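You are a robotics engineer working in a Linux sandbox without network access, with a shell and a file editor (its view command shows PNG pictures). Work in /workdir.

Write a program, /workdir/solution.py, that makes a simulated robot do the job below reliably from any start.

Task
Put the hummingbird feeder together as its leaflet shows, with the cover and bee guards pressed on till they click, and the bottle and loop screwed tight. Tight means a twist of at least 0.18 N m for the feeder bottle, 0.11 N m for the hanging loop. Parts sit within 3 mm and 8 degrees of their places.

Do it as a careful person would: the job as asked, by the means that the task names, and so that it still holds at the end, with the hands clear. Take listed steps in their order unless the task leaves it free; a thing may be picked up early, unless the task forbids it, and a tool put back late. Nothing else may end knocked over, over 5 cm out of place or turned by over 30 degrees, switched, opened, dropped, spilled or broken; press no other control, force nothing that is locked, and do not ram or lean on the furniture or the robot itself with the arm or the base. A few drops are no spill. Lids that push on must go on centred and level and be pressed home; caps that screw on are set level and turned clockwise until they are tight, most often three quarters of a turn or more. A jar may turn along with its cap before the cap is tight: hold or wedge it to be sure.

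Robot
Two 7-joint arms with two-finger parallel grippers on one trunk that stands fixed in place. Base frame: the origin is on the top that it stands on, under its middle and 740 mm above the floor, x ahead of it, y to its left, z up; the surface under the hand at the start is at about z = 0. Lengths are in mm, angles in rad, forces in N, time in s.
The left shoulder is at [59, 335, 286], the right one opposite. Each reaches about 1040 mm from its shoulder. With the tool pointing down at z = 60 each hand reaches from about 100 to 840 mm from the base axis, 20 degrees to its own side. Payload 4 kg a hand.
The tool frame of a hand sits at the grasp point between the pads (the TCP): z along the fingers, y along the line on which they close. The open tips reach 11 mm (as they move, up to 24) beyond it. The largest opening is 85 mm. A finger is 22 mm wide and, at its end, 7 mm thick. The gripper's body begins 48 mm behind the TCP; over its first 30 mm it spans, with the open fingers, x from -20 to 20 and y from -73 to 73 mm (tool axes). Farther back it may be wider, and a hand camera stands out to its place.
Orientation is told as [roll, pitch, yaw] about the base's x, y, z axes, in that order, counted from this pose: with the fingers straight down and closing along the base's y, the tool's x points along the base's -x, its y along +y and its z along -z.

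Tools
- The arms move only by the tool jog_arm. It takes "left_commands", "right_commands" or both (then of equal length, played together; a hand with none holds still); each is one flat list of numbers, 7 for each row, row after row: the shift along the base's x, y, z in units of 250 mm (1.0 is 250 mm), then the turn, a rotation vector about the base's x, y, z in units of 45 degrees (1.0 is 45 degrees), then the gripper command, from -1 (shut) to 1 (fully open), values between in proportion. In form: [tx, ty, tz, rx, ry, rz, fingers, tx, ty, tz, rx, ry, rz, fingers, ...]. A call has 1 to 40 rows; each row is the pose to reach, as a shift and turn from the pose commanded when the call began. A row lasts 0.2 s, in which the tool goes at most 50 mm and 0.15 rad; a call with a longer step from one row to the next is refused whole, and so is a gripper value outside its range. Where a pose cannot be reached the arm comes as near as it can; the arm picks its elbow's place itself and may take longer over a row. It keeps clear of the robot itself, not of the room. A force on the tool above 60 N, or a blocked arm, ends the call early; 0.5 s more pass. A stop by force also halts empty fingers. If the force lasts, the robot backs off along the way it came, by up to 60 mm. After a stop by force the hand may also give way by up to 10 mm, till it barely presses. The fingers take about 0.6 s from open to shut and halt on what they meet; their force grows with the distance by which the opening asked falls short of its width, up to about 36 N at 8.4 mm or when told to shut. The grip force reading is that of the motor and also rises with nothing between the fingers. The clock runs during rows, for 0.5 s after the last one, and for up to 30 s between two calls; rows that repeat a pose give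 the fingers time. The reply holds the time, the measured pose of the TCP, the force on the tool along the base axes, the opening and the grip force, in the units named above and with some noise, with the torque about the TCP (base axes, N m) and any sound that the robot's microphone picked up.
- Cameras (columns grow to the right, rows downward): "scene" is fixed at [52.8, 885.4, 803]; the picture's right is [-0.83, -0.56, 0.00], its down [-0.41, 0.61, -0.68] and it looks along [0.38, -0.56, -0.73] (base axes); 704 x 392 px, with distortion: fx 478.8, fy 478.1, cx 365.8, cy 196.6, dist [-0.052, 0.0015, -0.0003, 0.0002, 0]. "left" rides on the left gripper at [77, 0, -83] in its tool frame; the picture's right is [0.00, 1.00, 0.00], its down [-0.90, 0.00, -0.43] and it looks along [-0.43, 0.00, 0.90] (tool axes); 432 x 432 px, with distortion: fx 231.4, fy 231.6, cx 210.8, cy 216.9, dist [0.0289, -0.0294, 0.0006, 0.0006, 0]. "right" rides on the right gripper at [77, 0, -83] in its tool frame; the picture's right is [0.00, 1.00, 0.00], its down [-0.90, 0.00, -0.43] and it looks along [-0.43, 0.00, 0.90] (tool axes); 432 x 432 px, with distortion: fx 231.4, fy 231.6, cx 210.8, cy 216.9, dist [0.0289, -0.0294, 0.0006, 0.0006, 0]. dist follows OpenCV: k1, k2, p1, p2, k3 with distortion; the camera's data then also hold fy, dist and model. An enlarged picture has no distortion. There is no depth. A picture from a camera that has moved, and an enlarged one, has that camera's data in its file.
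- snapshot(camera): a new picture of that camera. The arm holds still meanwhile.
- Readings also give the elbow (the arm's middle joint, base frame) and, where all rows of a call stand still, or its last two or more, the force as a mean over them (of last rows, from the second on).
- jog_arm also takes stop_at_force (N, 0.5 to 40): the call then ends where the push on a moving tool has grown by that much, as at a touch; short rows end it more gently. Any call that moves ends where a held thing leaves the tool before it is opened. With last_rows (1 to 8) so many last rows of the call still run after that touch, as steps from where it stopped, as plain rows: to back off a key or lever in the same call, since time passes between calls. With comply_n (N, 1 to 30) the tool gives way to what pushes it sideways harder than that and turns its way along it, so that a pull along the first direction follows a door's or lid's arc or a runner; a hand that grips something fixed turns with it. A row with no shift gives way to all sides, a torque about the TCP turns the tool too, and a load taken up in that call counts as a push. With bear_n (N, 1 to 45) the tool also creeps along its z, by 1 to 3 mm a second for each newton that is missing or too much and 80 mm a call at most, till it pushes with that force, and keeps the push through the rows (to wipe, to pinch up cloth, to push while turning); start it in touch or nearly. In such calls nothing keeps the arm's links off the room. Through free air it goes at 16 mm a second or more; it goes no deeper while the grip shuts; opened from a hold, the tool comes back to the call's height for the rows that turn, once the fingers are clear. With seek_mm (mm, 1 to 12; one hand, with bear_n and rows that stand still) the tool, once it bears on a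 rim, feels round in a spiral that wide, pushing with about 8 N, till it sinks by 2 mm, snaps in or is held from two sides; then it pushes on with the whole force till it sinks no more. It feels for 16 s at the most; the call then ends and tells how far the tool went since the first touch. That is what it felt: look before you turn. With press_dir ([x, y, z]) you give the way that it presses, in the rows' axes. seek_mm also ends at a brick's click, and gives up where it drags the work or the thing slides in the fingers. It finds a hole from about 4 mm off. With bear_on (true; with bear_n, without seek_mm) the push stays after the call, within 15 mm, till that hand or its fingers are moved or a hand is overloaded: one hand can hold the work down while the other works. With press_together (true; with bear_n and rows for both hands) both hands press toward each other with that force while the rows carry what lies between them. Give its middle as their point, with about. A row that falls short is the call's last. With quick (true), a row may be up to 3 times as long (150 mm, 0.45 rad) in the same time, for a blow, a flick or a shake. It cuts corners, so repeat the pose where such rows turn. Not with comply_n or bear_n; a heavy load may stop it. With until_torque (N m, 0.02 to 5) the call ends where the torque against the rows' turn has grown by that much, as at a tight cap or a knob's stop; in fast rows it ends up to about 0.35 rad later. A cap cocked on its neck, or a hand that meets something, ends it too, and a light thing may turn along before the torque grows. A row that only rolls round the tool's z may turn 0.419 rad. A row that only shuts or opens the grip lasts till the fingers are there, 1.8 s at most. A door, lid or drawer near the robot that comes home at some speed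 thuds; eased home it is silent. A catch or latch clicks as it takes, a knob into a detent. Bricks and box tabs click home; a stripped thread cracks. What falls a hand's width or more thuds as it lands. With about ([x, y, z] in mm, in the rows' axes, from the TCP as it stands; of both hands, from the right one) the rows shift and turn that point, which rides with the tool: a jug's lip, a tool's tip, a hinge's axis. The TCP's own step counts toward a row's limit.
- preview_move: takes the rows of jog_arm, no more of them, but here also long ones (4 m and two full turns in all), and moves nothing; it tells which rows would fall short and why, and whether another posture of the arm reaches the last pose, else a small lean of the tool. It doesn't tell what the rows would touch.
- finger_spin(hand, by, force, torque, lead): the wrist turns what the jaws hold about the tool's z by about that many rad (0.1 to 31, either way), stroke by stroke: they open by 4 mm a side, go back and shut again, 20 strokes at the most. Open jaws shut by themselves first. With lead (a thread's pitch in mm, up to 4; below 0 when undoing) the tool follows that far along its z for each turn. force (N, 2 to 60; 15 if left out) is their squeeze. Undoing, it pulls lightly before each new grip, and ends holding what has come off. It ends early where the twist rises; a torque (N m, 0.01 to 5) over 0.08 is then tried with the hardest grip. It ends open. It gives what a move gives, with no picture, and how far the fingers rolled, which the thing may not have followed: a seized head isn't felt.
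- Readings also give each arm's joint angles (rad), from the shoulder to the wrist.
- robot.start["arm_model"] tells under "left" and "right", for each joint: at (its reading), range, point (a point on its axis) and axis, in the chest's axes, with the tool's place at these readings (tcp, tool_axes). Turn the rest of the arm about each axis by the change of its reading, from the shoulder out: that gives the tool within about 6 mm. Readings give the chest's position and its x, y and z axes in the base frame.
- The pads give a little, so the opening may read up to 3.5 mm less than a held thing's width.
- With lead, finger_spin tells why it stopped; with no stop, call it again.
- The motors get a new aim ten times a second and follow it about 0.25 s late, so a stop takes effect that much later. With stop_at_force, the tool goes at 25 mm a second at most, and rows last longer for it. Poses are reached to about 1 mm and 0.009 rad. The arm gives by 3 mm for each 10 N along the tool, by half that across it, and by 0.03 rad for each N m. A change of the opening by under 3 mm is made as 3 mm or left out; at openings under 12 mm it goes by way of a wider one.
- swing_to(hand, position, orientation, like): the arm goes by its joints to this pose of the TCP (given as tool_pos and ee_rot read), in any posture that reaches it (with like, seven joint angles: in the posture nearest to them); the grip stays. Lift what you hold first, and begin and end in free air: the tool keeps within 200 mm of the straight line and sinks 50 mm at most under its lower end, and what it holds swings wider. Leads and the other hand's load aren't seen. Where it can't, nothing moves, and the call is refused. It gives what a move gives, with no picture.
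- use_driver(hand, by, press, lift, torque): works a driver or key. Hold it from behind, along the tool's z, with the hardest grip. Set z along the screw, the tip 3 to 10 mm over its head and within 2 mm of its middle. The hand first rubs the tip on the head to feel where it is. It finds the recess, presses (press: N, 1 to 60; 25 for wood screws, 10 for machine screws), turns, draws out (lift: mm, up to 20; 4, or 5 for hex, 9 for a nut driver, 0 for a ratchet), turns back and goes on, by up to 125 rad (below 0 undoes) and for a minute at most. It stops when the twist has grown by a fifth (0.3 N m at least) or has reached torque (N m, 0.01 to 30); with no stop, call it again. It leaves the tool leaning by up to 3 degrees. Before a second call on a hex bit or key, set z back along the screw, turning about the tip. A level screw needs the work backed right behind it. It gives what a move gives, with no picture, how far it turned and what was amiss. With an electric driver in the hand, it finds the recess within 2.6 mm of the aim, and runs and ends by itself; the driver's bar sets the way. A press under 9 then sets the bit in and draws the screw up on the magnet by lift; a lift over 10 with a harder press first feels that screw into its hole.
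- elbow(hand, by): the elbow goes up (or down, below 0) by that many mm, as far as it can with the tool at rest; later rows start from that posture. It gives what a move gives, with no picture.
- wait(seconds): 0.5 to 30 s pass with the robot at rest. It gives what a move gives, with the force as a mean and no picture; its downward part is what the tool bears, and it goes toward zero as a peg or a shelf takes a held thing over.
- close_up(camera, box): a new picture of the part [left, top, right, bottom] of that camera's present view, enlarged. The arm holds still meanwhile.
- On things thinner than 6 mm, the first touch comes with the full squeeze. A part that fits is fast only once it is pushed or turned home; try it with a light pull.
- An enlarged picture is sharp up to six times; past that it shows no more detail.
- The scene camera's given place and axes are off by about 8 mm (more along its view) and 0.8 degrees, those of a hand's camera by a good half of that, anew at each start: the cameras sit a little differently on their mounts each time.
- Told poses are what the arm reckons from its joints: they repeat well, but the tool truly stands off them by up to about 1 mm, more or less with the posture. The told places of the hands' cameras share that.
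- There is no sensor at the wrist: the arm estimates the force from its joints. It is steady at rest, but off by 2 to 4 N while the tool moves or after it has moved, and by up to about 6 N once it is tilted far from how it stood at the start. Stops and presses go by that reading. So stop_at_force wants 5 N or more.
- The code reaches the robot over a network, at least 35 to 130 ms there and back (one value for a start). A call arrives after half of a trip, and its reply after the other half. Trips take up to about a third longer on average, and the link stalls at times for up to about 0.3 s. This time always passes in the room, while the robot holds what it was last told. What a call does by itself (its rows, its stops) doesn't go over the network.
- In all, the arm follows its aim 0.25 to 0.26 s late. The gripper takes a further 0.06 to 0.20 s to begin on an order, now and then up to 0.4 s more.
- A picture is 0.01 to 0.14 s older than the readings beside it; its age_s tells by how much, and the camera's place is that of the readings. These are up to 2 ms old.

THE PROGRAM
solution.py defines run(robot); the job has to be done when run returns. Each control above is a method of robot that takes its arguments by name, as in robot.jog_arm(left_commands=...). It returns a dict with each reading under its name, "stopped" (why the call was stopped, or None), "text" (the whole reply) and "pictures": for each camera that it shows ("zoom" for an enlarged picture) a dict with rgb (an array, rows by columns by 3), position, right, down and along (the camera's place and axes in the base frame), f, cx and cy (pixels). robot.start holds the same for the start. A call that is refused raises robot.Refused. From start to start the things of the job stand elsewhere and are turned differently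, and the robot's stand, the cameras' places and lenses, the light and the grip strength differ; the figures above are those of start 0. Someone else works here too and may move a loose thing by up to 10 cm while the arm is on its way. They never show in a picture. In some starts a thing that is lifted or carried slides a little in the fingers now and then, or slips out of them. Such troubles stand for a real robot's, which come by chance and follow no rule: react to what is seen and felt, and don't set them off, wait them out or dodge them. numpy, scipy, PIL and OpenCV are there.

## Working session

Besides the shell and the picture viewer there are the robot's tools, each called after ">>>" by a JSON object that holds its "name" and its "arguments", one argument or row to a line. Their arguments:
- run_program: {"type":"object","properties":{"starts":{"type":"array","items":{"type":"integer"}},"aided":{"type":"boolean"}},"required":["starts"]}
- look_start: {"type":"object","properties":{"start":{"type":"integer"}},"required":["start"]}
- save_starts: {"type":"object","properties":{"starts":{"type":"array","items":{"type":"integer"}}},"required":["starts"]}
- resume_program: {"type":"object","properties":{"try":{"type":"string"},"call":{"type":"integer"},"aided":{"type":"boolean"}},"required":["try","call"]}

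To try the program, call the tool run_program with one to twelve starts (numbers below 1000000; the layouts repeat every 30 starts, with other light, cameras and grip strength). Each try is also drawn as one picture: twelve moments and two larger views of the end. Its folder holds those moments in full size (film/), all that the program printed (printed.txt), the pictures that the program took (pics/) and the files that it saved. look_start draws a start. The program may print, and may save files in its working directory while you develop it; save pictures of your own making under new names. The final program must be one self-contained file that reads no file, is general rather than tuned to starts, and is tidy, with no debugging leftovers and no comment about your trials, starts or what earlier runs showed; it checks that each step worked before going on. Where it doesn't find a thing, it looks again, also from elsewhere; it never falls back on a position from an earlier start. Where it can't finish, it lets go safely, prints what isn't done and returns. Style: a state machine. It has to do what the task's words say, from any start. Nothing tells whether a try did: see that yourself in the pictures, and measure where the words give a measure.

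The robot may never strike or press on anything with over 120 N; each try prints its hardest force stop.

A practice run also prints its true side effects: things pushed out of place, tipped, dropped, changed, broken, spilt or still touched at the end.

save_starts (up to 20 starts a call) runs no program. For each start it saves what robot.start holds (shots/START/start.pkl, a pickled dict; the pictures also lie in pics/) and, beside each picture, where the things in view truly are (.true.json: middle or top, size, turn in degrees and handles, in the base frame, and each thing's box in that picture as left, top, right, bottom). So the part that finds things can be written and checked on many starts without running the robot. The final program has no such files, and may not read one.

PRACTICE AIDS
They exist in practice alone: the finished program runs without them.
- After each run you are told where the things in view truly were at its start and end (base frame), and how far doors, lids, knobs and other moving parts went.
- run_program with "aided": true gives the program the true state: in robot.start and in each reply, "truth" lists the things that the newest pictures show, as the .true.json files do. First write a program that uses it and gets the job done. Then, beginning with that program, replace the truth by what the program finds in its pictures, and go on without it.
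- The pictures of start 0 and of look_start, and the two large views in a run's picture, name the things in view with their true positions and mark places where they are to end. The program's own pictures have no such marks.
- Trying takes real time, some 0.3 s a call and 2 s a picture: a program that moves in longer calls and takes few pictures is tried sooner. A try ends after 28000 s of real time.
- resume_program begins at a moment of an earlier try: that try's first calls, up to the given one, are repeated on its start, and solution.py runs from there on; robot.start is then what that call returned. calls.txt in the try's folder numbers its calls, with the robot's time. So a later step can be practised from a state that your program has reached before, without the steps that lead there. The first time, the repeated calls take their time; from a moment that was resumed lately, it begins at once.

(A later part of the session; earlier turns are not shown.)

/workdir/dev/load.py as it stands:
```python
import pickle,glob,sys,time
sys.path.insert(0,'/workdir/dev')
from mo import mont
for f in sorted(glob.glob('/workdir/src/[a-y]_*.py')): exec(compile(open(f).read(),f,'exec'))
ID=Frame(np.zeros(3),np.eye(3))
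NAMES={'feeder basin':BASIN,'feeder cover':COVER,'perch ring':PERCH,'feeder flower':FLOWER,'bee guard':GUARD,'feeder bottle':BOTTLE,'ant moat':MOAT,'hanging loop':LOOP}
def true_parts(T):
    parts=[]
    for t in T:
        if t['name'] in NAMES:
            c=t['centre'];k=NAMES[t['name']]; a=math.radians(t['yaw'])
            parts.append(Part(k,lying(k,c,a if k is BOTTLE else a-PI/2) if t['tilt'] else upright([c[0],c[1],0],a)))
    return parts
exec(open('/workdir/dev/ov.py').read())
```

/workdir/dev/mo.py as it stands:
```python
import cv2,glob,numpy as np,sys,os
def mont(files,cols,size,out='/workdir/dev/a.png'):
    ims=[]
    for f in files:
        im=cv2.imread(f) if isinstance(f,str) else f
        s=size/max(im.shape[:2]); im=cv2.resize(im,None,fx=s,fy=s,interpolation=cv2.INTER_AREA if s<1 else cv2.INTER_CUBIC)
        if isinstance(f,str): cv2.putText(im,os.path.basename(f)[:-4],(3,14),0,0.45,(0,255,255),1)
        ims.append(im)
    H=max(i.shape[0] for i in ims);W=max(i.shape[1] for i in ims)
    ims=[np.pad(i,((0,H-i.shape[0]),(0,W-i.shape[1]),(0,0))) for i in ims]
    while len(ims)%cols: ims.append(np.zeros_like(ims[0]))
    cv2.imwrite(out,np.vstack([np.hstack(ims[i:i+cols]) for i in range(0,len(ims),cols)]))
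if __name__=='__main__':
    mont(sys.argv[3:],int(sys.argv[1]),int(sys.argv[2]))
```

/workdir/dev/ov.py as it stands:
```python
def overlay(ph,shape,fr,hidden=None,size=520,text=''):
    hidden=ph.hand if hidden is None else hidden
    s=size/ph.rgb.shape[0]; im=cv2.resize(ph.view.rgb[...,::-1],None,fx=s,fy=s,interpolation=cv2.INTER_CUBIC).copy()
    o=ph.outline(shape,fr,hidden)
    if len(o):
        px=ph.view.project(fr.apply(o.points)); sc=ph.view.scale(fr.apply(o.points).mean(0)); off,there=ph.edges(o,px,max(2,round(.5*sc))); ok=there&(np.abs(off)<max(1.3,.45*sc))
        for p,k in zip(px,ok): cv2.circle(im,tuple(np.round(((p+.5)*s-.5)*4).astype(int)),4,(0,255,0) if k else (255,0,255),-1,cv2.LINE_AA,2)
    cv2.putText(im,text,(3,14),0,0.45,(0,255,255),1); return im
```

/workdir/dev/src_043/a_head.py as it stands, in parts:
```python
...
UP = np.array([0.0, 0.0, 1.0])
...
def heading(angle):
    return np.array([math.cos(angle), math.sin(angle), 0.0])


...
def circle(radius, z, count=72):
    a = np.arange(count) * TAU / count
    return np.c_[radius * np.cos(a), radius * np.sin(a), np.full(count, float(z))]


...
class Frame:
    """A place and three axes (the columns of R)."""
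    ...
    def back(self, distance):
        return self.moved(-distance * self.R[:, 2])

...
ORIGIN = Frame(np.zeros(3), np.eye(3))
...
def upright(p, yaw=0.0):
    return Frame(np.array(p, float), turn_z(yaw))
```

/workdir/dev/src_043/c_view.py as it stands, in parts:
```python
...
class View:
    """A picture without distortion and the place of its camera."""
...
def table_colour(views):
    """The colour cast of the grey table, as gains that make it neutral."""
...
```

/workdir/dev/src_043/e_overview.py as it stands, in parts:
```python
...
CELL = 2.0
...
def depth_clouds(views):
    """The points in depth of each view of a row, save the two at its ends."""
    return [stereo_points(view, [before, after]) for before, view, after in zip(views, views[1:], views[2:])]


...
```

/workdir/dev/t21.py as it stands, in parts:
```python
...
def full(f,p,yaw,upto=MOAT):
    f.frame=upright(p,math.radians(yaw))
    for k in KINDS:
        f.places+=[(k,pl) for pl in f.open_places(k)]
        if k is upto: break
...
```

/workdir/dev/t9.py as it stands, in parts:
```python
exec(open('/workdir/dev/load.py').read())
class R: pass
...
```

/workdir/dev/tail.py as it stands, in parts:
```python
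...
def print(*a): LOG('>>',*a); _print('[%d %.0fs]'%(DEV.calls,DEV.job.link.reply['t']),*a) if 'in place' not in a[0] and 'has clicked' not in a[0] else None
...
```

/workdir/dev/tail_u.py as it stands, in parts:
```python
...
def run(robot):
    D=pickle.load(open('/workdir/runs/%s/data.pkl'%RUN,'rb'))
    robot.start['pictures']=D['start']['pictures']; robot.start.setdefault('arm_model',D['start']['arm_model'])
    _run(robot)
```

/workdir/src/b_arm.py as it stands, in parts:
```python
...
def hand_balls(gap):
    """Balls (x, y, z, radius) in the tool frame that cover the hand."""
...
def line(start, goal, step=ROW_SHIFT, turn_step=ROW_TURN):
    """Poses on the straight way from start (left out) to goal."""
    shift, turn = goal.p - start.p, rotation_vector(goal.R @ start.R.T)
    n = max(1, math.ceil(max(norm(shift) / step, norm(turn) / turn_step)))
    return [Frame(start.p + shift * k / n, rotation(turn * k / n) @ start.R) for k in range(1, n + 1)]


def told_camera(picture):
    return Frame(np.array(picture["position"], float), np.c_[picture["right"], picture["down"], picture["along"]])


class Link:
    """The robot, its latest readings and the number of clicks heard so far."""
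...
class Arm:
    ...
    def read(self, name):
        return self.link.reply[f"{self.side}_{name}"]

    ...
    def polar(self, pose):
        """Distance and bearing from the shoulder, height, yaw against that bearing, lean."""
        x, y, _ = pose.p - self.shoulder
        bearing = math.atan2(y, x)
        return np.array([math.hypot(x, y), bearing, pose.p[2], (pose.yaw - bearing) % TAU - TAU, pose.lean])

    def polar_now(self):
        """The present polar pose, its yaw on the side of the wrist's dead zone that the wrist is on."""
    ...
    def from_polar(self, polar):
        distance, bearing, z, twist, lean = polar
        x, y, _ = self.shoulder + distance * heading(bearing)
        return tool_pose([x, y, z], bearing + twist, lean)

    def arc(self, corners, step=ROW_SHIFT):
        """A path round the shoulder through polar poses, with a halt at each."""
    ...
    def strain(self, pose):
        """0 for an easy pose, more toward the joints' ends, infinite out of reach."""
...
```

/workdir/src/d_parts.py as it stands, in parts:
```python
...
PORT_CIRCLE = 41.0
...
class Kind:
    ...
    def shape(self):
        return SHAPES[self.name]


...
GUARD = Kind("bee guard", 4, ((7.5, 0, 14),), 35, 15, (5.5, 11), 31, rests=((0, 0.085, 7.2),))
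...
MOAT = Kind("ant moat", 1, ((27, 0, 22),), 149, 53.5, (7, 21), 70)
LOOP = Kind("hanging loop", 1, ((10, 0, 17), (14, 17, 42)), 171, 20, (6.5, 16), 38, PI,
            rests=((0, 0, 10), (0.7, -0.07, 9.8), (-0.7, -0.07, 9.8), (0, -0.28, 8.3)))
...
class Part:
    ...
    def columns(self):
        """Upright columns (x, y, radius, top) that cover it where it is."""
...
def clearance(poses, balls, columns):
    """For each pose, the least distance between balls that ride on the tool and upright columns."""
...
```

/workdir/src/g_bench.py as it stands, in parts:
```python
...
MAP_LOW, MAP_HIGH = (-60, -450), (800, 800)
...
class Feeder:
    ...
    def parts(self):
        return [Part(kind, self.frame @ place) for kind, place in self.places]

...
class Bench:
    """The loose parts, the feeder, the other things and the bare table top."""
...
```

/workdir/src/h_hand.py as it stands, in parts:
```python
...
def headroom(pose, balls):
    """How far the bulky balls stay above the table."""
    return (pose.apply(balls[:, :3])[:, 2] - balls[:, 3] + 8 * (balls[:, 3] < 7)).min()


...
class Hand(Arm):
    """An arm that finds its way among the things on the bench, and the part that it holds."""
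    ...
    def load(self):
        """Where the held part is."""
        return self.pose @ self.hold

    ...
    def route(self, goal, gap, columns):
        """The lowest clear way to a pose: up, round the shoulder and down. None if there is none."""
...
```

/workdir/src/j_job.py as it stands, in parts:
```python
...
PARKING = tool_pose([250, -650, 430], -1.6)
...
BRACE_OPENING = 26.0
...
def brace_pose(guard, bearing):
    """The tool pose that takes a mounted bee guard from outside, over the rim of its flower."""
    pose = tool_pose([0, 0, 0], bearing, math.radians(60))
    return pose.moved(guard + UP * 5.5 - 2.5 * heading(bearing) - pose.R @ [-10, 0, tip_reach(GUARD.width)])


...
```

```bash
cd /workdir; for s in 16 22 26; do echo "--- $s"; grep -m1 "   site" runs/044_start$s/log.txt; grep -A60 -m1 "== TIGHTEN" runs/044_start$s/log.txt | grep -v "   fit\|foot\|held" | cut -c1-260 | head -22; done
```

```text
--- 16
   site [276.  54.   0.] ['bee guard']
== TIGHTEN bottle real 1499
  #405 t576 l jog 2  [277.2, 54.5, 147.7] F [1.5, -1.0, 3.5] g 55.2 J [ 1.2  0.3  0.3  2.1 -0.2  0.8  1.2]
  #406 t577 l jog 3  [277.4, 54.3, 146.5] F [0.9, -0.1, 1.2] g 76.0 J [ 1.2  0.3  0.3  2.1 -0.2  0.8  1.2]
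  #407 t578 l jog 2  [278.2, 53.9, 154.5] F [0.3, -0.1, 0.5] g 76.0 J [ 1.2  0.3  0.3  2.1 -0.1  0.8  1.2]
  #408 t582 l jog 14  [278.3, 53.8, 154.2] F [-0.1, -0.1, 0.8] g 76.0 J [ 1.8  0.6  1.4  2.1 -0.7  1.1 -1.7]
  #409 t583 l jog 2  [277.4, 53.8, 147.3] F [-0.2, 0.1, 0.4] g 76.0 J [ 1.8  0.7  1.4  2.1 -0.7  1.  -1.7]
  #410 t585 l jog 3  [277.8, 54.1, 147.4] F [-0.2, -0.2, 0.8] g 55.2 J [ 1.8  0.6  1.4  2.1 -0.7  1.  -1.7]
   feeder [278.7  53.7   0. ] yaw -64.1 T [278.0, 54.0, 34.0] d=[-0.7  0.3  0.5] yaw 26.0 tilt 0 z [17.0, 50.0]
  #412 t588 l jog 6 be8 [278.6, 53.4, 147.3] F [0.7, -0.2, 7.9] g 55.2 J [ 1.7  0.5  1.1  2.1 -0.5  0.9 -0.9]
   feeder [279.6  53.    0. ] yaw -33.9 T [279.0, 54.0, 34.0] d=[-0.6  1.   0.5] yaw -34.0 tilt 0 z [17.0, 50.0]
  #414 t590 l jog 3 be8 [278.5, 53.4, 147.3] F [0.8, 0.0, 9.3] g 55.2 J [ 1.6  0.4  1.   2.1 -0.5  0.9 -0.7]
   feeder [279.6  52.6   0. ] yaw -50.7 T [279.0, 53.0, 34.0] d=[-0.6  0.4  0.5] yaw -51.0 tilt 0 z [17.0, 50.0]
  #416 t593 l jog 3 be8 [278.3, 53.5, 147.3] F [2.0, -1.2, 5.8] g 55.2 J [ 1.6  0.4  0.9  2.1 -0.4  0.8 -0.4]
   feeder [279.4  52.7   0. ] yaw -67.7 T [278.0, 53.0, 34.0] d=[-1.4  0.3  0.5] yaw -68.0 tilt 0 z [17.0, 50.0]
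  #418 t596 l jog 6 be8 [278.1, 53.1, 147.2] F [-0.2, -0.3, 7.3] g 55.2 J [ 1.3  0.4  0.6  2.1 -0.3  0.8  0.3]
  #419 t597 l jog 2  [277.9, 53.1, 147.4] F [1.4, -0.2, 2.9] g 54.8 J [ 1.3  0.4  0.6  2.1 -0.3  0.8  0.3]
  #420 t598 l jog 3  [277.9, 54.6, 146.3] F [0.6, 0.6, 0.6] g 76.0 J [ 1.3  0.4  0.6  2.1 -0.3  0.8  0.3]
  #421 t599 l jog 2  [277.9, 52.4, 154.5] F [1.4, 1.6, 0.2] g 76.0 J [ 1.4  0.3  0.6  2.1 -0.3  0.8  0.3]
  #422 t602 l jog 11  [277.1, 52.5, 154.4] F [0.3, -0.1, 1.4] g 76.0 J [ 1.8  0.6  1.3  2.1 -0.7  1.  -1.8]
  #423 t603 l jog 2  [277.8, 52.9, 146.8] F [0.8, 0.1, 1.0] g 76.0 J [ 1.8  0.6  1.3  2.1 -0.7  1.  -1.7]
  #424 t605 l jog 3  [277.6, 53.2, 147.1] F [0.6, 0.3, 0.5] g 56.0 J [ 1.8  0.6  1.3  2.1 -0.7  1.  -1.7]
   feeder [278.3  52.8   0. ] yaw -30.5 T [277.0, 53.0, 34.0] d=[-1.3  0.2  0.5] yaw -121.0 tilt 0 z [17.0, 50.0]
--- 22
   site [476. -26.   0.] []
== TIGHTEN bottle real 1748
  #450 t684 l jog 2  [485.8, -33.9, 147.6] F [-0.7, -0.5, 3.6] g 55.7 J [ 0.8  0.7  0.2  1.3 -0.1  1.1  1.6]
  #451 t686 l jog 3  [485.9, -32.5, 145.3] F [0.5, 0.6, 0.5] g 76.4 J [ 0.8  0.7  0.2  1.3 -0.1  1.1  1.6]
  #452 t687 l jog 2  [485.6, -34.5, 154.3] F [0.4, 1.0, 0.8] g 76.4 J [ 0.8  0.7  0.2  1.3 -0.1  1.1  1.6]
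  #453 t691 l jog 16  [485.6, -34.6, 154.3] F [-0.3, -0.4, 0.5] g 76.4 J [ 1.3  1.1  1.5  1.3 -1.1  1.6 -1.8]
  #454 t692 l jog 2  [485.5, -34.8, 147.5] F [-0.3, -0.8, -0.1] g 76.4 J [ 1.3  1.1  1.5  1.3 -1.1  1.6 -1.8]
  #455 t694 l jog 3  [485.6, -34.8, 147.6] F [-0.3, -0.8, 0.1] g 55.2 J [ 1.3  1.1  1.5  1.3 -1.1  1.6 -1.8]
   feeder [484.9 -35.    0. ] yaw -77.9 T [486.0, -34.0, 34.0] d=[1.1 1.  0.5] yaw 12.0 tilt 0 z [17.0, 50.0]
  #457 t696 l jog 3 be8 [486.6, -34.9, 147.8] F [0.3, 1.2, 8.0] g 55.2 J [ 1.3  1.1  1.4  1.3 -1.1  1.5 -1.6]
   feeder [486.2 -34.9   0. ] yaw -92.5 T [487.0, -35.0, 34.0] d=[ 0.8 -0.1  0.5] yaw -3.0 tilt 0 z [17.0, 50.0]
  #459 t698 l jog 3 be8 [486.1, -35.3, 147.8] F [1.1, 0.0, 7.5] g 55.2 J [ 1.3  1.1  1.3  1.3 -1.   1.5 -1.3]
   feeder [485.7 -35.1   0. ] yaw -109.5 T [486.0, -35.0, 34.0] d=[0.3 0.1 0.5] yaw -20.0 tilt 0 z [17.0, 50.0]
  #461 t702 l jog 7 be8 [486.6, -35.2, 147.7] F [2.4, -0.2, 8.8] g 55.2 J [ 1.2  0.9  1.1  1.3 -0.8  1.3 -0.1]
   feeder [486.4 -35.8   0. ] yaw -93.9 T [487.0, -35.0, 34.0] d=[0.6 0.8 0.5] yaw -94.0 tilt 0 z [17.0, 50.0]
  #463 t704 l jog 3 be8 [487.0, -35.1, 147.7] F [2.0, 1.4, 7.3] g 55.2 J [ 1.2  0.9  1.   1.3 -0.7  1.3  0.1]
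   feeder [487.  -35.6   0. ] yaw -111.2 T [488.0, -35.0, 34.0] d=[1.  0.6 0.5] yaw -111.0 tilt 0 z [17.0, 50.0]
  #465 t708 l jog 7 be8 [485.3, -36.5, 147.6] F [-0.9, -0.7, 8.7] g 55.2 J [ 1.   0.8  0.6  1.3 -0.5  1.2  1.3]
  #466 t709 l jog 2  [485.2, -36.5, 147.6] F [0.6, -1.5, 3.7] g 55.2 J [ 1.   0.8  0.6  1.3 -0.5  1.2  1.3]
  #467 t710 l jog 3  [485.5, -34.5, 146.0] F [0.7, -0.2, 0.1] g 75.9 J [ 1.   0.8  0.6  1.3 -0.5  1.2  1.3]
  #468 t711 l jog 2  [484.9, -37.5, 154.1] F [1.3, -0.6, 0.1] g 75.9 J [ 1.   0.8  0.6  1.3 -0.5  1.2  1.3]
  #469 t715 l jog 14  [484.7, -37.1, 154.3] F [0.8, 0.9, 0.4] g 75.9 J [ 1.3  1.1  1.4  1.3 -1.   1.5 -1.9]
  #470 t716 l jog 2  [484.3, -37.3, 147.1] F [0.5, 1.2, -0.1] g 75.9 J [ 1.3  1.1  1.4  1.3 -1.   1.5 -1.9]
--- 26
   site [356.  38.   0.] []
== TIGHTEN bottle real 1537
  #390 t559 l jog 2  [359.9, 33.6, 147.8] F [-0.7, -2.5, 3.5] g 55.2 J [ 0.9  0.5  0.2  1.8 -0.1  0.9  1.4]
  #391 t560 l jog 3  [359.9, 34.8, 145.7] F [0.3, -1.6, 0.1] g 76.0 J [ 0.9  0.5  0.2  1.8 -0.1  0.8  1.4]
  #392 t561 l jog 2  [359.5, 32.4, 154.6] F [-0.4, -0.3, -0.7] g 76.0 J [ 0.9  0.4  0.2  1.8 -0.1  0.9  1.4]
  #393 t566 l jog 15  [359.1, 32.6, 154.1] F [0.1, -1.5, -1.8] g 76.0 J [ 1.6  0.9  1.5  1.9 -0.9  1.3 -1.6]
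  #394 t567 l jog 2  [359.9, 33.0, 148.1] F [-0.1, -1.6, -1.4] g 76.0 J [ 1.6  0.9  1.5  1.9 -0.9  1.3 -1.6]
  #395 t568 l jog 3  [359.8, 33.1, 148.3] F [-1.1, -0.3, 1.2] g 55.6 J [ 1.6  0.9  1.5  1.9 -0.9  1.3 -1.6]
   feeder [359.9  33.1   0. ] yaw -27.1 T [360.0, 33.0, 34.0] d=[ 0.1 -0.1  0.5] yaw -117.0 tilt 0 z [17.0, 50.0]
  #397 t570 l jog 5 be8 [360.9, 32.0, 148.2] F [0.3, -2.4, 8.1] g 55.6 J [ 1.6  0.8  1.3  1.9 -0.8  1.2 -1.1]
   feeder [361.   32.3   0. ] yaw -64.1 T [361.0, 32.0, 34.0] d=[ 0.  -0.3  0.5] yaw -154.0 tilt 0 z [17.0, 50.0]
  #399 t573 l jog 3 be8 [360.9, 32.4, 148.2] F [0.2, -2.9, 7.8] g 55.6 J [ 1.5  0.7  1.2  1.9 -0.8  1.1 -0.8]
   feeder [361.   32.6   0. ] yaw -81.3 T [361.0, 32.0, 34.0] d=[-0.  -0.6  0.5] yaw -171.0 tilt 0 z [17.0, 50.0]
  #401 t575 l jog 3 be8 [360.5, 32.1, 148.2] F [0.0, -0.3, 7.7] g 55.6 J [ 1.5  0.7  1.1  1.9 -0.7  1.1 -0.6]
   feeder [360.9  32.3   0. ] yaw -98.0 T [361.0, 32.0, 34.0] d=[ 0.1 -0.3  0.5] yaw 172.0 tilt 0 z [17.0, 50.0]
  #403 t578 l jog 6 be8 [361.0, 32.2, 148.2] F [-0.8, 0.3, 7.2] g 55.6 J [ 1.3  0.6  0.8  1.8 -0.5  1.   0.2]
  #404 t579 l jog 2  [360.9, 32.2, 148.2] F [-0.1, -0.9, 2.7] g 55.6 J [ 1.3  0.6  0.8  1.8 -0.5  1.   0.2]
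  #405 t581 l jog 3  [360.1, 32.8, 146.3] F [0.5, -1.0, -0.1] g 76.4 J [ 1.3  0.6  0.8  1.9 -0.5  0.9  0.2]
  #406 t582 l jog 2  [360.1, 32.7, 155.2] F [-1.2, -2.1, -0.7] g 76.4 J [ 1.3  0.5  0.8  1.8 -0.5  1.   0.2]
  #407 t585 l jog 10  [360.0, 32.7, 155.1] F [-0.1, -1.3, -0.9] g 76.4 J [ 1.6  0.9  1.5  1.9 -0.9  1.4 -1.6]
  #408 t586 l jog 2  [360.0, 32.4, 147.5] F [-0.7, 0.1, -0.4] g 76.4 J [ 1.6  0.9  1.5  1.9 -1.   1.3 -1.6]
  #409 t588 l jog 3  [359.9, 32.4, 147.7] F [-0.5, 0.4, -0.3] g 56.1 J [ 1.6  0.9  1.5  1.9 -1.   1.3 -1.6]
   feeder [360.6  32.3   0. ] yaw -68.4 T [360.0, 32.0, 34.0] d=[-0.6 -0.3  0.5] yaw 112.0 tilt 0 z [17.0, 50.0]
```

```bash
cd /workdir && cat src/e_overview* && cat dev/t22.py | head -50
```

```text
# --------------------------------------------------------------------------- finding things from above

CELL = 2.0


def stencils(kind):
    """The ways in which a kind shows from above: whether it lies, the level, the colour and weighted zones."""
    def ring(low, high, x0=0.0):
        return lambda x, y: (np.hypot(x - x0, y) >= low) & (np.hypot(x - x0, y) <= high)

    def box(low, high, half):
        return lambda x, y: (x >= low) & (x <= high) & (np.abs(y) <= half)

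    return {
        BASIN: [(False, 22, "red", [(1, ring(40, 52)), (-1, ring(63, 69))])],
        COVER: [(False, 11, "red", [(1, ring(44, 56)), (-1, ring(66, 72))])],
        PERCH: [(False, 4, "green", [(1.5, ring(70, 74)), (-0.75, ring(58, 64)), (-0.75, ring(80, 86))])],
        FLOWER: [(False, 8, "white", [(1, ring(6.5, 12)), (-0.2, ring(0, 2.5)), (-1, ring(19, 25))])],
        GUARD: [(False, 8, "yellow", [(1, ring(0, 5.5)), (-2, ring(14, 20))])],
        MOAT: [(False, 16, "blue", [(1, ring(0, 23)), (-1, ring(36, 42))])],
        BOTTLE: [(True, 28, "red", [(0.5, box(-69, -56, 21)), (0.5, box(41, 44, 17)), (-1, box(-36, 22, 22)),
                                    (-0.2, box(56, 66, 20))]),
                 (False, 110, "red", [(1.2, ring(10, 20)), (-1.5, ring(28, 34))])],
        LOOP: [(True, 10, "black", [(0.6, box(-20, -6, 8)), (0.6, ring(9, 13, 7.5)), (-1, ring(27, 32))]),
               (False, 12, "black", [(0.7, ring(0, 8)), (-1.5, ring(20, 26))])],
    }[kind]


def depth_in(mask):
    """How far each cell lies inside a mask."""
    return ndimage.distance_transform_edt(mask) * CELL


class Overview:
    """Wide pictures laid onto the table top, where stencils find the parts."""

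    def __init__(self, views, gains, low, high, room):
        self.low, self.size = np.array(low, float), np.ceil(np.subtract(high, low) / CELL).astype(int)
        self.views = []
        for view in views:
            maps = colour_maps(view, gains, view.f / view.camera.p[2])
            maps["value"] = view.rgb.max(2).astype(np.float32)
            hidden = view.behind_hand(3)
            for x, y, radius, top in room:
                ends = np.array([[x, y, 0], [x, y, top]])
                if (ends[1] - view.camera.p) @ view.camera.R[:, 2] > 20:
                    a, b = np.clip(view.project(ends), -3000, 3000).astype(int)
                    cv2.line(hidden.view(np.uint8), a, b, 1, max(1, round(2 * radius * view.f / norm(ends[1] - view.camera.p))))
            self.views.append((view, maps, (~hidden).astype(np.float32)))

    def layer(self, colour, z):
        """The mean of a colour map over the views, and which cells any of them shows."""
        total = weight = 0
        to_mm = np.array([[CELL, 0, self.low[0]], [0, CELL, self.low[1]], [0, 0, 1]])
        x, y = np.meshgrid(*(self.low[k] + CELL * np.arange(self.size[k], dtype=np.float32) for k in (0, 1)))
        for view, maps, shown in self.views:
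            value, seen = (cv2.warpPerspective(image, view.level_map(z) @ to_mm, self.size,
                                               flags=cv2.INTER_LINEAR | cv2.WARP_INVERSE_MAP)
                           for image in (maps[colour], shown))
            slant = np.hypot(x - view.camera.p[0], y - view.camera.p[1]) / (view.camera.p[2] - z)
            seen = seen * (slant < 1.25) / (0.3 + slant ** 2) ** 2
            total, weight = total + value * seen, weight + seen
        return (total / (weight + 1e-6)).astype(np.float32), (weight > 0.05).astype(np.float32)

    def mean_round(self, layer, point, low, high):
        values, seen = layer
        spots = np.vstack([circle(r, 0, 16)[:, :2] for r in np.linspace(low, high, 3)]) + point[:2]
        cells = (spots - self.low) / CELL
        shown = np.nan_to_num(sample(seen, cells))
        return np.nansum(sample(values, cells) * shown) / (shown.sum() + 1e-6)

    def table_margins(self, parts):
        """For each cell, how far the bare table reaches round it once the parts are away."""
        (grey, seen), (value, _) = self.layer("grey", 0), self.layer("value", 0)
        bare = (grey > 0.6) & (seen > 0)
        bare = (bare & (np.abs(np.log((value + 1) / np.median(value[bare]))) < 0.55)).astype(np.uint8)
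        closed = (depth_in(depth_in(np.pad(1 - bare, 70, constant_values=1)) < 130) > 128)[70:-70, 70:-70]
        for x, y, radius, top in np.vstack([part.columns() for part in parts]):
            cell = np.round((np.array([x, y]) - self.low) / CELL).astype(int)
            cv2.circle(bare, cell, round((radius + 8 + 0.5 * top) / CELL), 1, -1)
        return depth_in(cv2.morphologyEx(bare * closed, cv2.MORPH_CLOSE, np.ones((3, 3), np.uint8)))

    def match(self, layer, zones, bearing):
        """For each cell, how well the zones of a stencil, turned to the bearing, match a layer there."""
        (values, seen), score = layer, 0
        x, y = np.meshgrid(*[np.arange(-44, 45) * CELL] * 2)
        c, s = math.cos(bearing), math.sin(bearing)
        for weight, zone in zones:
            kernel = zone(c * x + s * y, c * y - s * x).astype(np.float32)
            edge = min(np.nonzero(kernel + kernel.T + kernel[::-1] + kernel.T[::-1])[0])
            kernel = kernel[edge:89 - edge, edge:89 - edge] / kernel.sum()
            total, share = (cv2.filter2D(image, -1, kernel, borderType=cv2.BORDER_CONSTANT)
                            for image in (values * seen, seen))
            score = score + weight * total / np.maximum(share, 0.6)
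        return score

    def find(self, kind, raised=0.0, least=0.45):
        """Likely parts of a kind, the best first."""
        found, grey, value = [], self.layer("grey", 0), self.layer("value", raised + 24)
        for lies, z, colour, zones in stencils(kind):
            layer, bearings = self.layer(colour, raised + z), np.arange(30 if lies else 1) * TAU / 30
            scores = np.array([self.match(layer, zones, bearing) for bearing in bearings])
            best = scores.max(0)
            for _ in range(12):
                row, col = np.unravel_index(best.argmax(), best.shape)
                middle, score = self.low + CELL * np.array([col, row]), float(best[row, col])
                cv2.circle(best, (int(col), int(row)), round((kind.radius + 8) / CELL), 0, -1)
                reach = max(kind.radius, kind.height / 2)
                score *= ramp(self.mean_round(grey, middle, reach + 10, reach + 22), 0.2, 0.6)
                if kind in (BASIN, COVER):
                    dark = self.mean_round(value, middle, 0, 9) / (self.mean_round(value, middle, 22, 40) + 1)
                    score *= ramp(dark, 0.9, 0.7) if kind is COVER else ramp(dark, 0.7, 0.9)
                frame = lying(kind, middle, bearings[scores[:, row, col].argmax()]) if lies else upright([*middle, 0])
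                found.append((score, Part(kind, frame)))
        return [part for score, part in sorted(found, key=lambda hit: -hit[0]) if score > least]


def stereo_points(view, others):
    """Points on edges that the view and its neighbours agree about, by a sweep of levels."""
    def grey(v):
        return cv2.GaussianBlur(v.rgb.astype(np.float32) @ np.float32([0.2, 0.4, 0.4]), (0, 0), 0.7)

    def mean(image):
        return cv2.blur(image, (7, 7))

    own, size = grey(view), view.rgb.shape[1::-1]
    own_mean = mean(own)
    spread = np.sqrt(np.maximum(mean(own * own) - own_mean ** 2, 0))
    hand = view.behind_hand(6)
    images = [grey(other) for other in others]
    for image in images:
        image[hand] = 0
    levels = view.camera.p[2] - 1 / np.linspace(1 / 1300, 1 / 140, 170)
    match = np.empty((len(levels), *own.shape), np.float32)
    for k, z in enumerate(levels):
        both = []
        for other, image in zip(others, images):
            seen = cv2.warpPerspective(image, other.level_map(z) @ np.linalg.inv(view.level_map(z)), size,
                                       flags=cv2.INTER_LINEAR | cv2.WARP_INVERSE_MAP)
            seen_mean = mean(seen)
            both.append(2 * (mean(own * seen) - own_mean * seen_mean)
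                        / (spread ** 2 + mean(seen * seen) - seen_mean ** 2 + 2))
        match[k] = np.min(both, 0)
    edge = np.abs(own - own_mean) > 2.5
    rows, cols = np.nonzero((match.max(0) > 0.72) & (spread > 4) & edge & ~hand)
    curves = match[:, rows, cols]
    peak = curves.argmax(0)
    rival = np.where(np.abs(np.arange(len(levels))[:, None] - peak) > 4, curves, 0).max(0)
    sure = rival < curves.max(0) - 0.15
    return view.on_level(np.c_[cols, rows][sure], levels[peak[sure]])


def depth_clouds(views):
    """The points in depth of each view of a row, save the two at its ends."""
    return [stereo_points(view, [before, after]) for before, view, after in zip(views, views[1:], views[2:])]


def room_columns(clouds, parts, least=1):
    """Upright columns (x, y, radius, top) for what is no part, and somewhere at least that many cells thick."""
    cell, low, shape = 8.0, np.array([-150.0, -650.0, 0.0]), (130, 190, 44)
    own = np.vstack([np.empty((0, 4))] + [part.columns() for part in parts])
    votes, hits = np.zeros(shape, np.int8), np.zeros(shape, bool)
    for points in clouds:
        apart = np.hypot(points[:, :1] - own[:, 0], points[:, 1:2] - own[:, 1]) - own[:, 2]
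        points = points[~((apart < 13) & (points[:, 2:] < own[:, 3] + 25)).any(1) & (points[:, 2] > 7)]
        index = np.floor((points - low) / cell).astype(int)
        counts = np.zeros(shape, np.float32)
        np.add.at(counts, tuple(index[np.all((index >= 0) & (index < shape), 1)].T), 1)
        hits |= counts > 0
        votes += ndimage.uniform_filter(counts, 3) * 27 > 2.5
    tops = (hits & (votes >= 2)) * (np.arange(shape[2]) + 1) * cell
    tops = ndimage.grey_closing(tops.max(2), size=(5, 5))
    thick = ndimage.grey_opening(tops, least) > 0
    i, j = np.nonzero(ndimage.binary_propagation(thick, mask=thick | (tops > 2 * cell)))
    return np.c_[low[0] + (i + 0.5) * cell, low[1] + (j + 0.5) * cell, np.full(len(i), cell / 2), tops[i, j]]


exec(open('/workdir/dev/rb.py').read())
for rest in LOOP.rests[::3]:
  p=Part(LOOP,lying(LOOP,(400,200),0.3,rest))
  for side in (1,-1):
    for lean in np.radians([30,37.5,45,52.5,60,67.5]):
        foot = p.frame.apply([0, 0, 4.5]) * [1, 1, 0] + 1.7 * UP
        pose=grip_pose(foot, 20, p.bearing+(side<0)*PI, side * lean, 2 * PAD * math.cos(lean))
        st=(pose.inverse()@p.frame).inverse()
        print(rest,side,round(math.degrees(lean)),'pick head %.1f'%headroom(pose,hand_balls(44)),'stand lean %.0f head %.1f / %.1f'%(math.degrees(st.lean),headroom(st,hand_balls(85)),headroom(st,hand_balls(44))), 'tipz %.1f'%min(st.apply([[x,0,tip_reach(20)] for x in(-11,11)])[:,2]))
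```

```bash
cd /workdir && cat > dev/rb.py <<'EOF'
exec(open('/workdir/dev/load.py').read())
import os
np.set_printoptions(precision=1,suppress=True,linewidth=200)
class R: pass
def load_run(run):
    D=pickle.load(open('/workdir/runs/%s/data.pkl'%run,'rb'))
    wide=[p for p in D['photos'] if p['side']=='left' and 'dist' in p['pic'] and p['pic']['position'][2]>385]
    D['sweeps']=[wide[k:k+18] for k in range(0,len(wide)-17,18)]
    D['right']=[p for p in D['photos'] if p['side']=='right'][:8]
    D['err']=Frame(*D['error'])
    return D
def cached(name,f):
    name='/workdir/dev/cache_%s.pkl'%name
    if not os.path.exists(name): pickle.dump(f(),open(name,'wb'))
    return pickle.load(open(name,'rb'))
def clouds_of(D,run,k):
    views=[View(p['pic'],D['err']) for p in D['sweeps'][k]]
    return views,cached('%s_%d'%(run,k),lambda:depth_clouds(views[:10])+depth_clouds(views[10:]))
def rebuild(run,k=0,feeder=None):
    D=load_run(run); r=R(); r.start=D['start']; link=Link(r); b=Bench()
    if feeder: feeder(b.feeder)
    views,clouds=clouds_of(D,run,k)
    if D['right']:
        D['rclouds']=cached(run+'_r',lambda:depth_clouds([View(p['pic'],ORIGIN) for p in D['right']]))
        b.far_side=[points[(points[:, 1] < -100) & (points[:, 2] > 65)] for points in D['rclouds']]
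    b.read(views,table_colour(views),clouds)
    return D,b,Hand(link,'left',b),Hand(link,'right',b),views,clouds
def draw(b,name='/workdir/dev/a.png',extra=(),room=None):
    s=1.0; im=np.full((int(900*s),int(1450*s),3),255,np.uint8)
    def px(x,y): return (int((800-y)*s),int((830-x)*s))
    for i in range(0,b.margins.shape[0],2):
        for j in range(0,b.margins.shape[1],2):
            if b.margins[i,j]>0: cv2.circle(im,px(MAP_LOW[0]+j*CELL,MAP_LOW[1]+i*CELL),3,(225,225,225),-1)
    for x,y,r,t in (b.room if room is None else room):
        c=cv2.applyColorMap(np.uint8([[min(255,t)]]),cv2.COLORMAP_JET)[0,0]
        cv2.circle(im,px(x,y),int(r*s),tuple(int(v) for v in c),-1)
    for p in b.parts+b.feeder.parts():
        for x,y,r,t in p.columns(): cv2.circle(im,px(x,y),int(r*s),(0,0,0),1)
    for x,y in extra: cv2.drawMarker(im,px(x,y),(255,0,255),0,10)
    for v in range(0,801,100): cv2.putText(im,str(v),px(v,795),0,0.4,(0,0,0))
    for v in range(-600,801,100): cv2.putText(im,str(v),px(-55,v),0,0.4,(0,0,0))
    if name: cv2.imwrite(name,im)
    return im
EOF
cat > dev/t23.py <<'EOF'
exec(open('/workdir/dev/rb.py').read())
ims=[]
for s,at in (16,(278,54)),(22,(486,-34)),(26,(360,33)):
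    D,b,L,H,views,clouds=rebuild('044_start%d'%s)
    b.parts=[p for p in b.parts if p.kind in (MOAT,LOOP)]
    frame=upright([*at,0]); cols=b.columns(feeder=False)
    print(s)
    for bearing in np.radians(np.arange(-180,180,15)):
        pose = brace_pose(frame.p + PORT_CIRCLE * heading(bearing) + UP * GUARD.seat, bearing); near=pose.back(110)
        balls=hand_balls(BRACE_OPENING)
        st=max(H.strain(near),H.strain(pose))
        if st<math.inf: print('  bearing %.0f strain %.1f head %.1f room %.1f sure %.1f'%(math.degrees(bearing),st,headroom(pose,balls),clearance([pose]+line(pose,near,20),balls,cols).min(),clearance([pose]+line(pose,near,20),balls,b.sure_room).min()), 'route',H.route(near,BRACE_OPENING,np.vstack([cols,[[*at,100,700]]])) is not None)
    ims.append(cv2.resize(draw(b,None,[at])[50:,350:],None,fx=0.6,fy=0.6,interpolation=cv2.INTER_AREA))
cv2.imwrite('/workdir/dev/a.png',np.hstack(ims))
EOF
python3 dev/t23.py
```

```text
16
  bearing -180 strain 1.0 head 47.5 room -52.0 sure -52.0 route False
  bearing -165 strain 1.6 head 47.5 room -52.0 sure -52.0 route False
  bearing -75 strain 1.6 head 47.5 room 60.0 sure 60.0 route False
  bearing -60 strain 1.0 head 47.5 room 60.0 sure 60.0 route False
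  bearing -45 strain 0.5 head 47.5 room 60.0 sure 60.0 route False
  bearing -30 strain 0.3 head 47.5 room 12.1 sure 12.1 route False
  bearing 150 strain 0.3 head 47.5 room 29.5 sure 29.5 route False
  bearing 165 strain 0.5 head 47.5 room -4.1 sure -4.1 route False
22
  bearing -180 strain 2.1 head 47.5 room -52.0 sure -52.0 route False
  bearing -105 strain 1.8 head 47.5 room 43.5 sure 43.5 route False
  bearing -90 strain 0.6 head 47.5 room 8.1 sure 8.1 route False
  bearing -75 strain 0.2 head 47.5 room -36.9 sure -36.9 route False
  bearing -60 strain 0.1 head 47.5 room -48.5 sure -48.5 route False
  bearing 120 strain 1.1 head 47.5 room 54.1 sure 54.1 route False
  bearing 135 strain 0.1 head 47.5 room 39.3 sure 39.3 route False
  bearing 150 strain 0.3 head 47.5 room 60.0 sure 60.0 route False
  bearing 165 strain 0.9 head 47.5 room -16.7 sure -16.7 route False
26
  bearing -180 strain 1.3 head 47.5 room -52.0 sure -52.0 route False
  bearing -165 strain 1.7 head 47.5 room -52.0 sure -52.0 route False
  bearing -90 strain 1.7 head 47.5 room 41.8 sure 51.5 route False
  bearing -75 strain 1.1 head 47.5 room 60.0 sure 60.0 route False
  bearing -60 strain 0.4 head 47.5 room -10.3 sure -10.3 route False
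  bearing -45 strain 0.2 head 47.5 room -3.3 sure -3.3 route False
  bearing -30 strain 1.1 head 47.5 room -14.7 sure -14.7 route False
  bearing 135 strain 0.6 head 47.5 room -52.0 sure -52.0 route False
  bearing 150 strain 0.2 head 47.5 room 11.6 sure 11.6 route False
  bearing 165 strain 0.6 head 47.5 room 3.1 sure 3.1 route False
```

```bash
cd /workdir && sed -i 's/    print(s)$/    print(s); H.aim=PARKING; print("   parking room",clearance([PARKING],hand_balls(85),cols),H.polar_now())/' dev/t23.py && python3 dev/t23.py | grep -v "room -"; for s in 16 22 26; do grep "r jog\|r elb\|reached right" runs/044_start$s/log.txt | tail -3 | cut -c1-200; done
```

```text
16
   parking room [60.] [372.2  -1.  430.   -0.6  -0. ]
  bearing -75 strain 1.6 head 47.5 room 60.0 sure 60.0 route False
  bearing -60 strain 1.0 head 47.5 room 60.0 sure 60.0 route False
  bearing -45 strain 0.5 head 47.5 room 60.0 sure 60.0 route False
  bearing -30 strain 0.3 head 47.5 room 12.1 sure 12.1 route False
  bearing 150 strain 0.3 head 47.5 room 29.5 sure 29.5 route False
22
   parking room [60.] [372.2  -1.  430.   -0.6  -0. ]
  bearing -105 strain 1.8 head 47.5 room 43.5 sure 43.5 route False
  bearing -90 strain 0.6 head 47.5 room 8.1 sure 8.1 route False
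  bearing 120 strain 1.1 head 47.5 room 54.1 sure 54.1 route False
  bearing 135 strain 0.1 head 47.5 room 39.3 sure 39.3 route False
  bearing 150 strain 0.3 head 47.5 room 60.0 sure 60.0 route False
26
   parking room [60.] [372.2  -1.  430.   -0.6  -0. ]
  bearing -90 strain 1.7 head 47.5 room 41.8 sure 51.5 route False
  bearing -75 strain 1.1 head 47.5 room 60.0 sure 60.0 route False
  bearing 150 strain 0.2 head 47.5 room 11.6 sure 11.6 route False
  bearing 165 strain 0.6 head 47.5 room 3.1 sure 3.1 route False
  #16 t14 r jog 4  [454.1, -567.5, 400.4] F [0.4, 2.3, -0.8] g 85.2 J [-0.3  0.4  0.4  1.1 -0.2  1.7  2.7]
  #19 t24 r jog 9  [250.1, -650.6, 430.0] F [1.2, 1.4, -0.6] g 85.2 J [-0.6  0.1  0.6  1.3 -0.1  1.7  2.7]
   reached right [ 250. -650.  430.] twist -0.57 lean -0 cost 0.0
  #16 t14 r jog 4  [453.3, -567.3, 400.3] F [-0.6, 1.3, 1.2] g 85.1 J [-0.3  0.4  0.5  1.1 -0.2  1.7  2.7]
  #19 t26 r jog 9  [248.8, -650.5, 430.2] F [-0.3, -1.7, 0.0] g 85.1 J [-0.6  0.2  0.6  1.3 -0.1  1.7  2.7]
   reached right [ 250. -650.  430.] twist -0.57 lean -0 cost 0.0
  #16 t14 r jog 4  [455.2, -567.5, 399.5] F [1.4, 1.0, 0.2] g 85.3 J [-0.3  0.4  0.5  1.1 -0.2  1.7  2.7]
  #19 t24 r jog 9  [251.6, -650.2, 430.0] F [0.8, -0.1, -0.9] g 85.3 J [-0.5  0.2  0.6  1.3 -0.1  1.7  2.7]
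   reached right [ 250. -650.  430.] twist -0.57 lean -0 cost 0.0
```

View /workdir/dev/a.png

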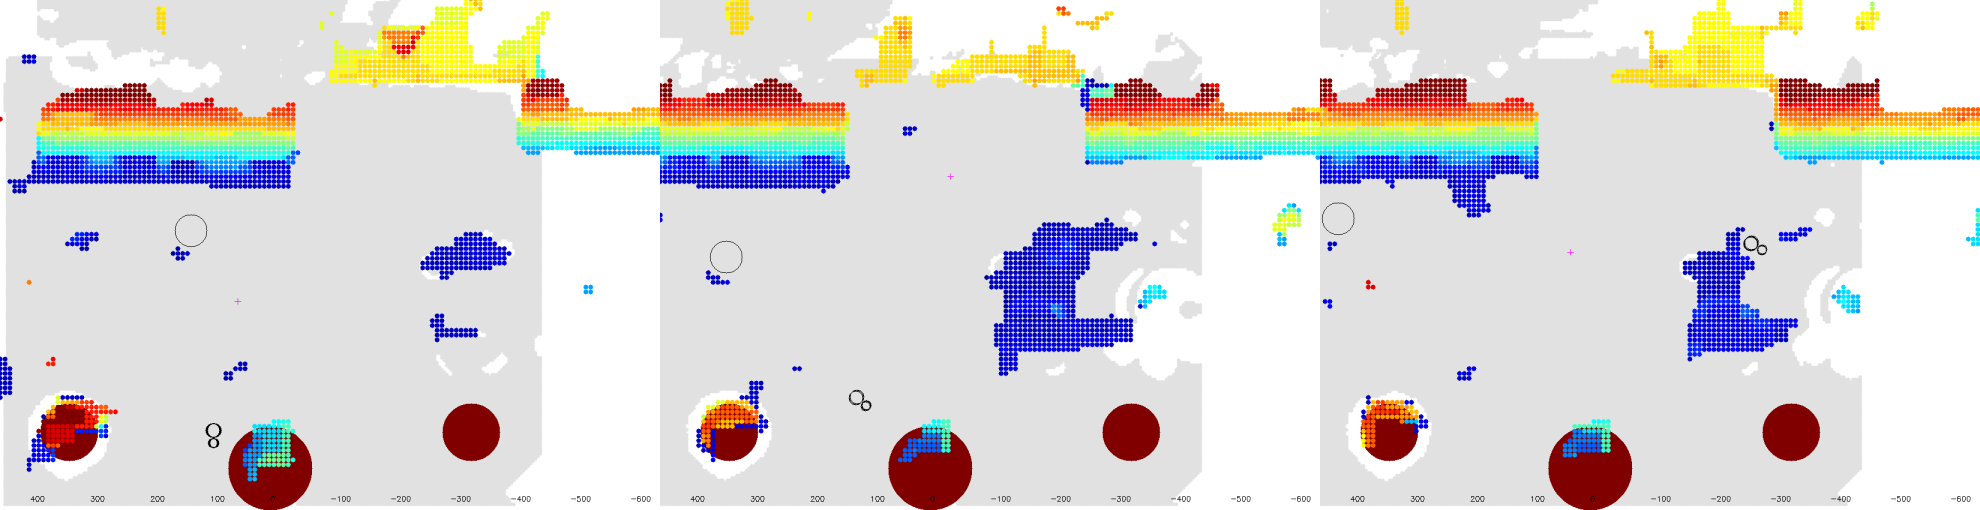

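```bash
cd /workdir && cat > dev/t24.py <<'EOF'
exec(open('/workdir/dev/rb.py').read())
for s,at,bs in (16,(278,54),(-60,-45)),(22,(486,-34),(-105,-90,150)),(26,(360,33),(-90,-75)):
    D,b,L,H,views,clouds=rebuild('044_start%d'%s); H.aim=PARKING
    b.parts=[p for p in b.parts if p.kind in (MOAT,LOOP)]
    frame=upright([*at,0]); cols=np.vstack([b.columns(feeder=False),[[*at,100,700]]]); balls=hand_balls(26)
    for bearing in np.radians(bs):
        pose = brace_pose(frame.p + PORT_CIRCLE * heading(bearing) + UP * GUARD.seat, bearing); near=pose.back(110)
        start,end=H.polar_now(),H.polar(near); print(s,round(math.degrees(bearing)),end)
        for steep in 0,1:
          for detour in None,380:
            corners = [np.r_[polar[:2], 430, polar[3:]] for polar in (start, end)]
            corners[1:1] = [np.r_[detour or polar[0], polar[1:4], 0 if steep else polar[4]] for polar in corners]
            level = [H.from_polar(corners[0])] + H.arc(corners, 14)
            c=clearance(level,balls,cols); st=np.array([H.strain(p) for p in level])
            print('   ',steep,detour,'clear %.0f at %d/%d'%(c.min(),c.argmin(),len(level)),'inf',np.nonzero(np.isinf(st))[0][[0,-1]] if np.isinf(st).any() else '')
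EOF
python3 dev/t24.py
```

```text
16 -60 [387.8   0.7 116.4  -1.8   1. ]
    0 None clear 26 at 49/51 inf [20 30]
    0 380 clear 26 at 52/54 inf [21 31]
    1 None clear -22 at 49/60 inf 
    1 380 clear -22 at 50/61 inf 
16 -45 [426.9   0.7 116.4  -1.5   1. ]
    0 None clear 26 at 54/56 inf [17 55]
    0 380 clear 24 at 53/57 inf [18 56]
    1 None clear -22 at 54/65 inf [63 64]
    1 380 clear -22 at 50/61 inf [59 60]
22 -105 [415.7   0.4 116.4  -2.2   1. ]
    0 None clear 26 at 42/44 inf 
    0 380 clear 26 at 45/47 inf 
    1 None clear -22 at 42/53 inf 
    1 380 clear -21 at 41/52 inf 
22 -90 [450.4   0.3 116.4  -1.9   1. ]
    0 None clear 26 at 45/47 inf [17 24]
    0 380 clear 26 at 47/49 inf 
    1 None clear -22 at 45/56 inf 
    1 380 clear -8 at 40/51 inf 
22 150 [474.7   0.9 116.4  -4.6   1. ]
    0 None clear -21 at 55/68 inf 
    0 380 clear 9 at 47/65 inf 
    1 None clear -52 at 51/77 inf 
    1 380 clear -22 at 44/66 inf 
26 -90 [368.1   0.6 116.4  -2.2   1. ]
    0 None clear 26 at 44/46 inf 
    0 380 clear 18 at 47/51 inf 
    1 None clear -22 at 44/55 inf 
    1 380 clear -22 at 47/58 inf 
26 -75 [403.1   0.6 116.4  -1.9   1. ]
    0 None clear 26 at 47/49 inf 
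    0 380 clear 26 at 49/51 inf 
    1 None clear -22 at 47/58 inf 
    1 380 clear -21 at 45/57 inf 
```

```bash
cd /workdir && grep -A46 -m1 "== MOUNT cover" runs/044_start17/log.txt | grep -v " jog 2 \| jog 3 \| jog 4 " | cut -c1-190; grep -B8 -A3 "== MOUNT cover" runs/044_start17/log.txt | grep -v "   fit" | cut -c1-190 | head -12
```

```text
== MOUNT cover real 626
  #134 t196 l jog 24  [453.6, 66.1, 110.0] F [1.1, -1.4, -0.9] g 38.5 J [ 0.4  0.7 -0.3  1.5  0.2  1.1 -0.5]
   reached left [536.8  44.9  58.5] twist -2.86 lean -10 cost 0.0
   fit #135.6 sup 0.99 len 200 reach 6 [533.5  46.3   0. ] moved [0.1 0.4 0. ] yaw -30.0 doubt 0.16 0.07 0.000 0.0s
   feeder [533.5  46.3   0. ] yaw -30.0 T [532.0, 44.0, 12.0] d=[-1.5 -2.3  0. ] yaw 136.0 tilt 0 z [0.0, 24.0]
   held T [450.0, 66.0, 81.0] d=[-0.8 -1.7 -4. ] yaw 30.0 tilt 0 z [64.0, 98.0]
  #137 t200 l jog 8 st6 [537.2, 44.3, 64.0] F [0.8, -2.3, -0.1] g 38.5 J [ 0.4  1.  -0.3  1.2  0.2  1.2 -0.4] STOP8
     foot [534.4  45.9  22.5]
  #139 t203 l jog 8 st6 [537.7, 44.1, 63.9] F [0.7, -1.8, -0.5] g 38.5 J [ 0.4  1.  -0.3  1.2  0.2  1.2 -0.4] STOP7
     foot [534.9  45.7  22.4]
  #141 t206 l jog 8 st6 [537.8, 45.8, 63.9] F [1.2, -3.3, 1.1] g 38.5 J [ 0.4  1.  -0.3  1.2  0.2  1.2 -0.4] STOP7
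     foot [535.   47.4  22.4]
  #143 t209 l jog 8 st6 [536.8, 45.8, 63.6] F [1.3, -2.1, 0.7] g 38.5 J [ 0.4  1.  -0.3  1.2  0.2  1.2 -0.4] STOP7
     foot [533.9  47.5  22.1]
  #145 t212 l jog 8 st6 [535.3, 45.1, 63.8] F [1.5, -1.3, 0.6] g 38.5 J [ 0.4  1.  -0.3  1.2  0.2  1.2 -0.4] STOP8
     foot [532.4  46.8  22.3]
  #147 t216 l jog 8 st6 [535.1, 43.8, 63.9] F [2.6, -1.7, 1.8] g 38.5 J [ 0.4  1.  -0.3  1.2  0.2  1.2 -0.4] STOP7
     foot [532.2  45.5  22.4]
  #149 t218 l jog 8 st6 [536.5, 43.2, 64.0] F [2.8, -2.2, 1.6] g 38.5 J [ 0.4  1.  -0.3  1.2  0.2  1.2 -0.4] STOP6
     foot [533.6  44.9  22.5]
  #151 t222 l jog 8 st6 [538.1, 41.9, 63.9] F [1.3, -3.4, 0.7] g 38.5 J [ 0.4  1.  -0.3  1.2  0.2  1.2 -0.4] STOP8
     foot [535.3  43.6  22.4]
  #153 t225 l jog 8 st6 [539.3, 43.1, 63.9] F [0.3, -3.1, 0.9] g 38.5 J [ 0.4  1.  -0.3  1.2  0.2  1.2 -0.4] STOP7
     foot [536.5  44.7  22.4]
  #155 t228 l jog 8 st6 [539.4, 44.6, 64.1] F [1.5, -2.0, 0.6] g 38.5 J [ 0.4  1.  -0.3  1.2  0.2  1.2 -0.4] STOP8
     foot [536.6  46.2  22.6]
  #157 t231 l jog 8 st6 [539.2, 46.6, 63.9] F [-1.5, -1.5, 1.2] g 38.5 J [ 0.4  1.  -0.3  1.2  0.2  1.2 -0.4] STOP6
     foot [536.3  48.3  22.4]
  #159 t234 l jog 8 st6 [538.2, 46.9, 63.8] F [-1.7, -0.9, 1.1] g 38.5 J [ 0.4  1.  -0.3  1.2  0.2  1.2 -0.4] STOP8
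     foot [535.4  48.6  22.3]
  #161 t237 l jog 8 st6 [536.6, 47.6, 64.0] F [-1.0, -1.5, 1.8] g 38.5 J [ 0.4  1.  -0.3  1.2  0.2  1.2 -0.4] STOP8
     foot [533.8  49.2  22.5]
  #163 t240 l jog 8 st6 [534.6, 46.8, 63.8] F [0.5, -1.7, 2.0] g 38.5 J [ 0.4  1.  -0.3  1.2  0.2  1.2 -0.4] STOP8
   reached left [145.5 550.2  41.2] twist -2.85 lean -10 cost 2.3
   located cover [145.1 546.   16.5] yaw 41 up 1.0 T [145.0, 545.0, 17.0] d=[-0.1 -1.   0.5] yaw 131.0 tilt 0 z [0.0, 33.0]
  #129 t184 l jog 1  [145.7, 568.4, 148.6] F [3.2, -3.5, -0.8] g 54.0 J [-1.1  0.2  0.2  2.2 -0.1  0.9 -0.1]
   reached left [145.4 549.9  41.2] twist -2.85 lean -10 cost 0.3
  #130 t186 l jog 3  [145.0, 555.8, 82.7] F [1.1, -1.0, 0.1] g 54.0 J [-1.1  0.4  0.2  2.3 -0.2  0.6 -0.1]
  #131 t189 l jog 15 st8 [145.3, 548.8, 41.4] F [0.8, -2.1, 0.7] g 54.0 J [-1.2  0.5  0.1  2.4 -0.2  0.4 -0. ]
  #132 t191 l jog 3  [145.3, 548.8, 41.5] F [0.3, -1.9, 0.1] g 38.5 J [-1.2  0.5  0.1  2.4 -0.2  0.4 -0. ]
== MOUNT cover real 626
  #134 t196 l jog 24  [453.6, 66.1, 110.0] F [1.1, -1.4, -0.9] g 38.5 J [ 0.4  0.7 -0.3  1.5  0.2  1.1 -0.5]
   reached left [536.8  44.9  58.5] twist -2.86 lean -10 cost 0.0
--
   reached left [196.1 574.2  39.6] twist -2.90 lean -0 cost 0.0
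```

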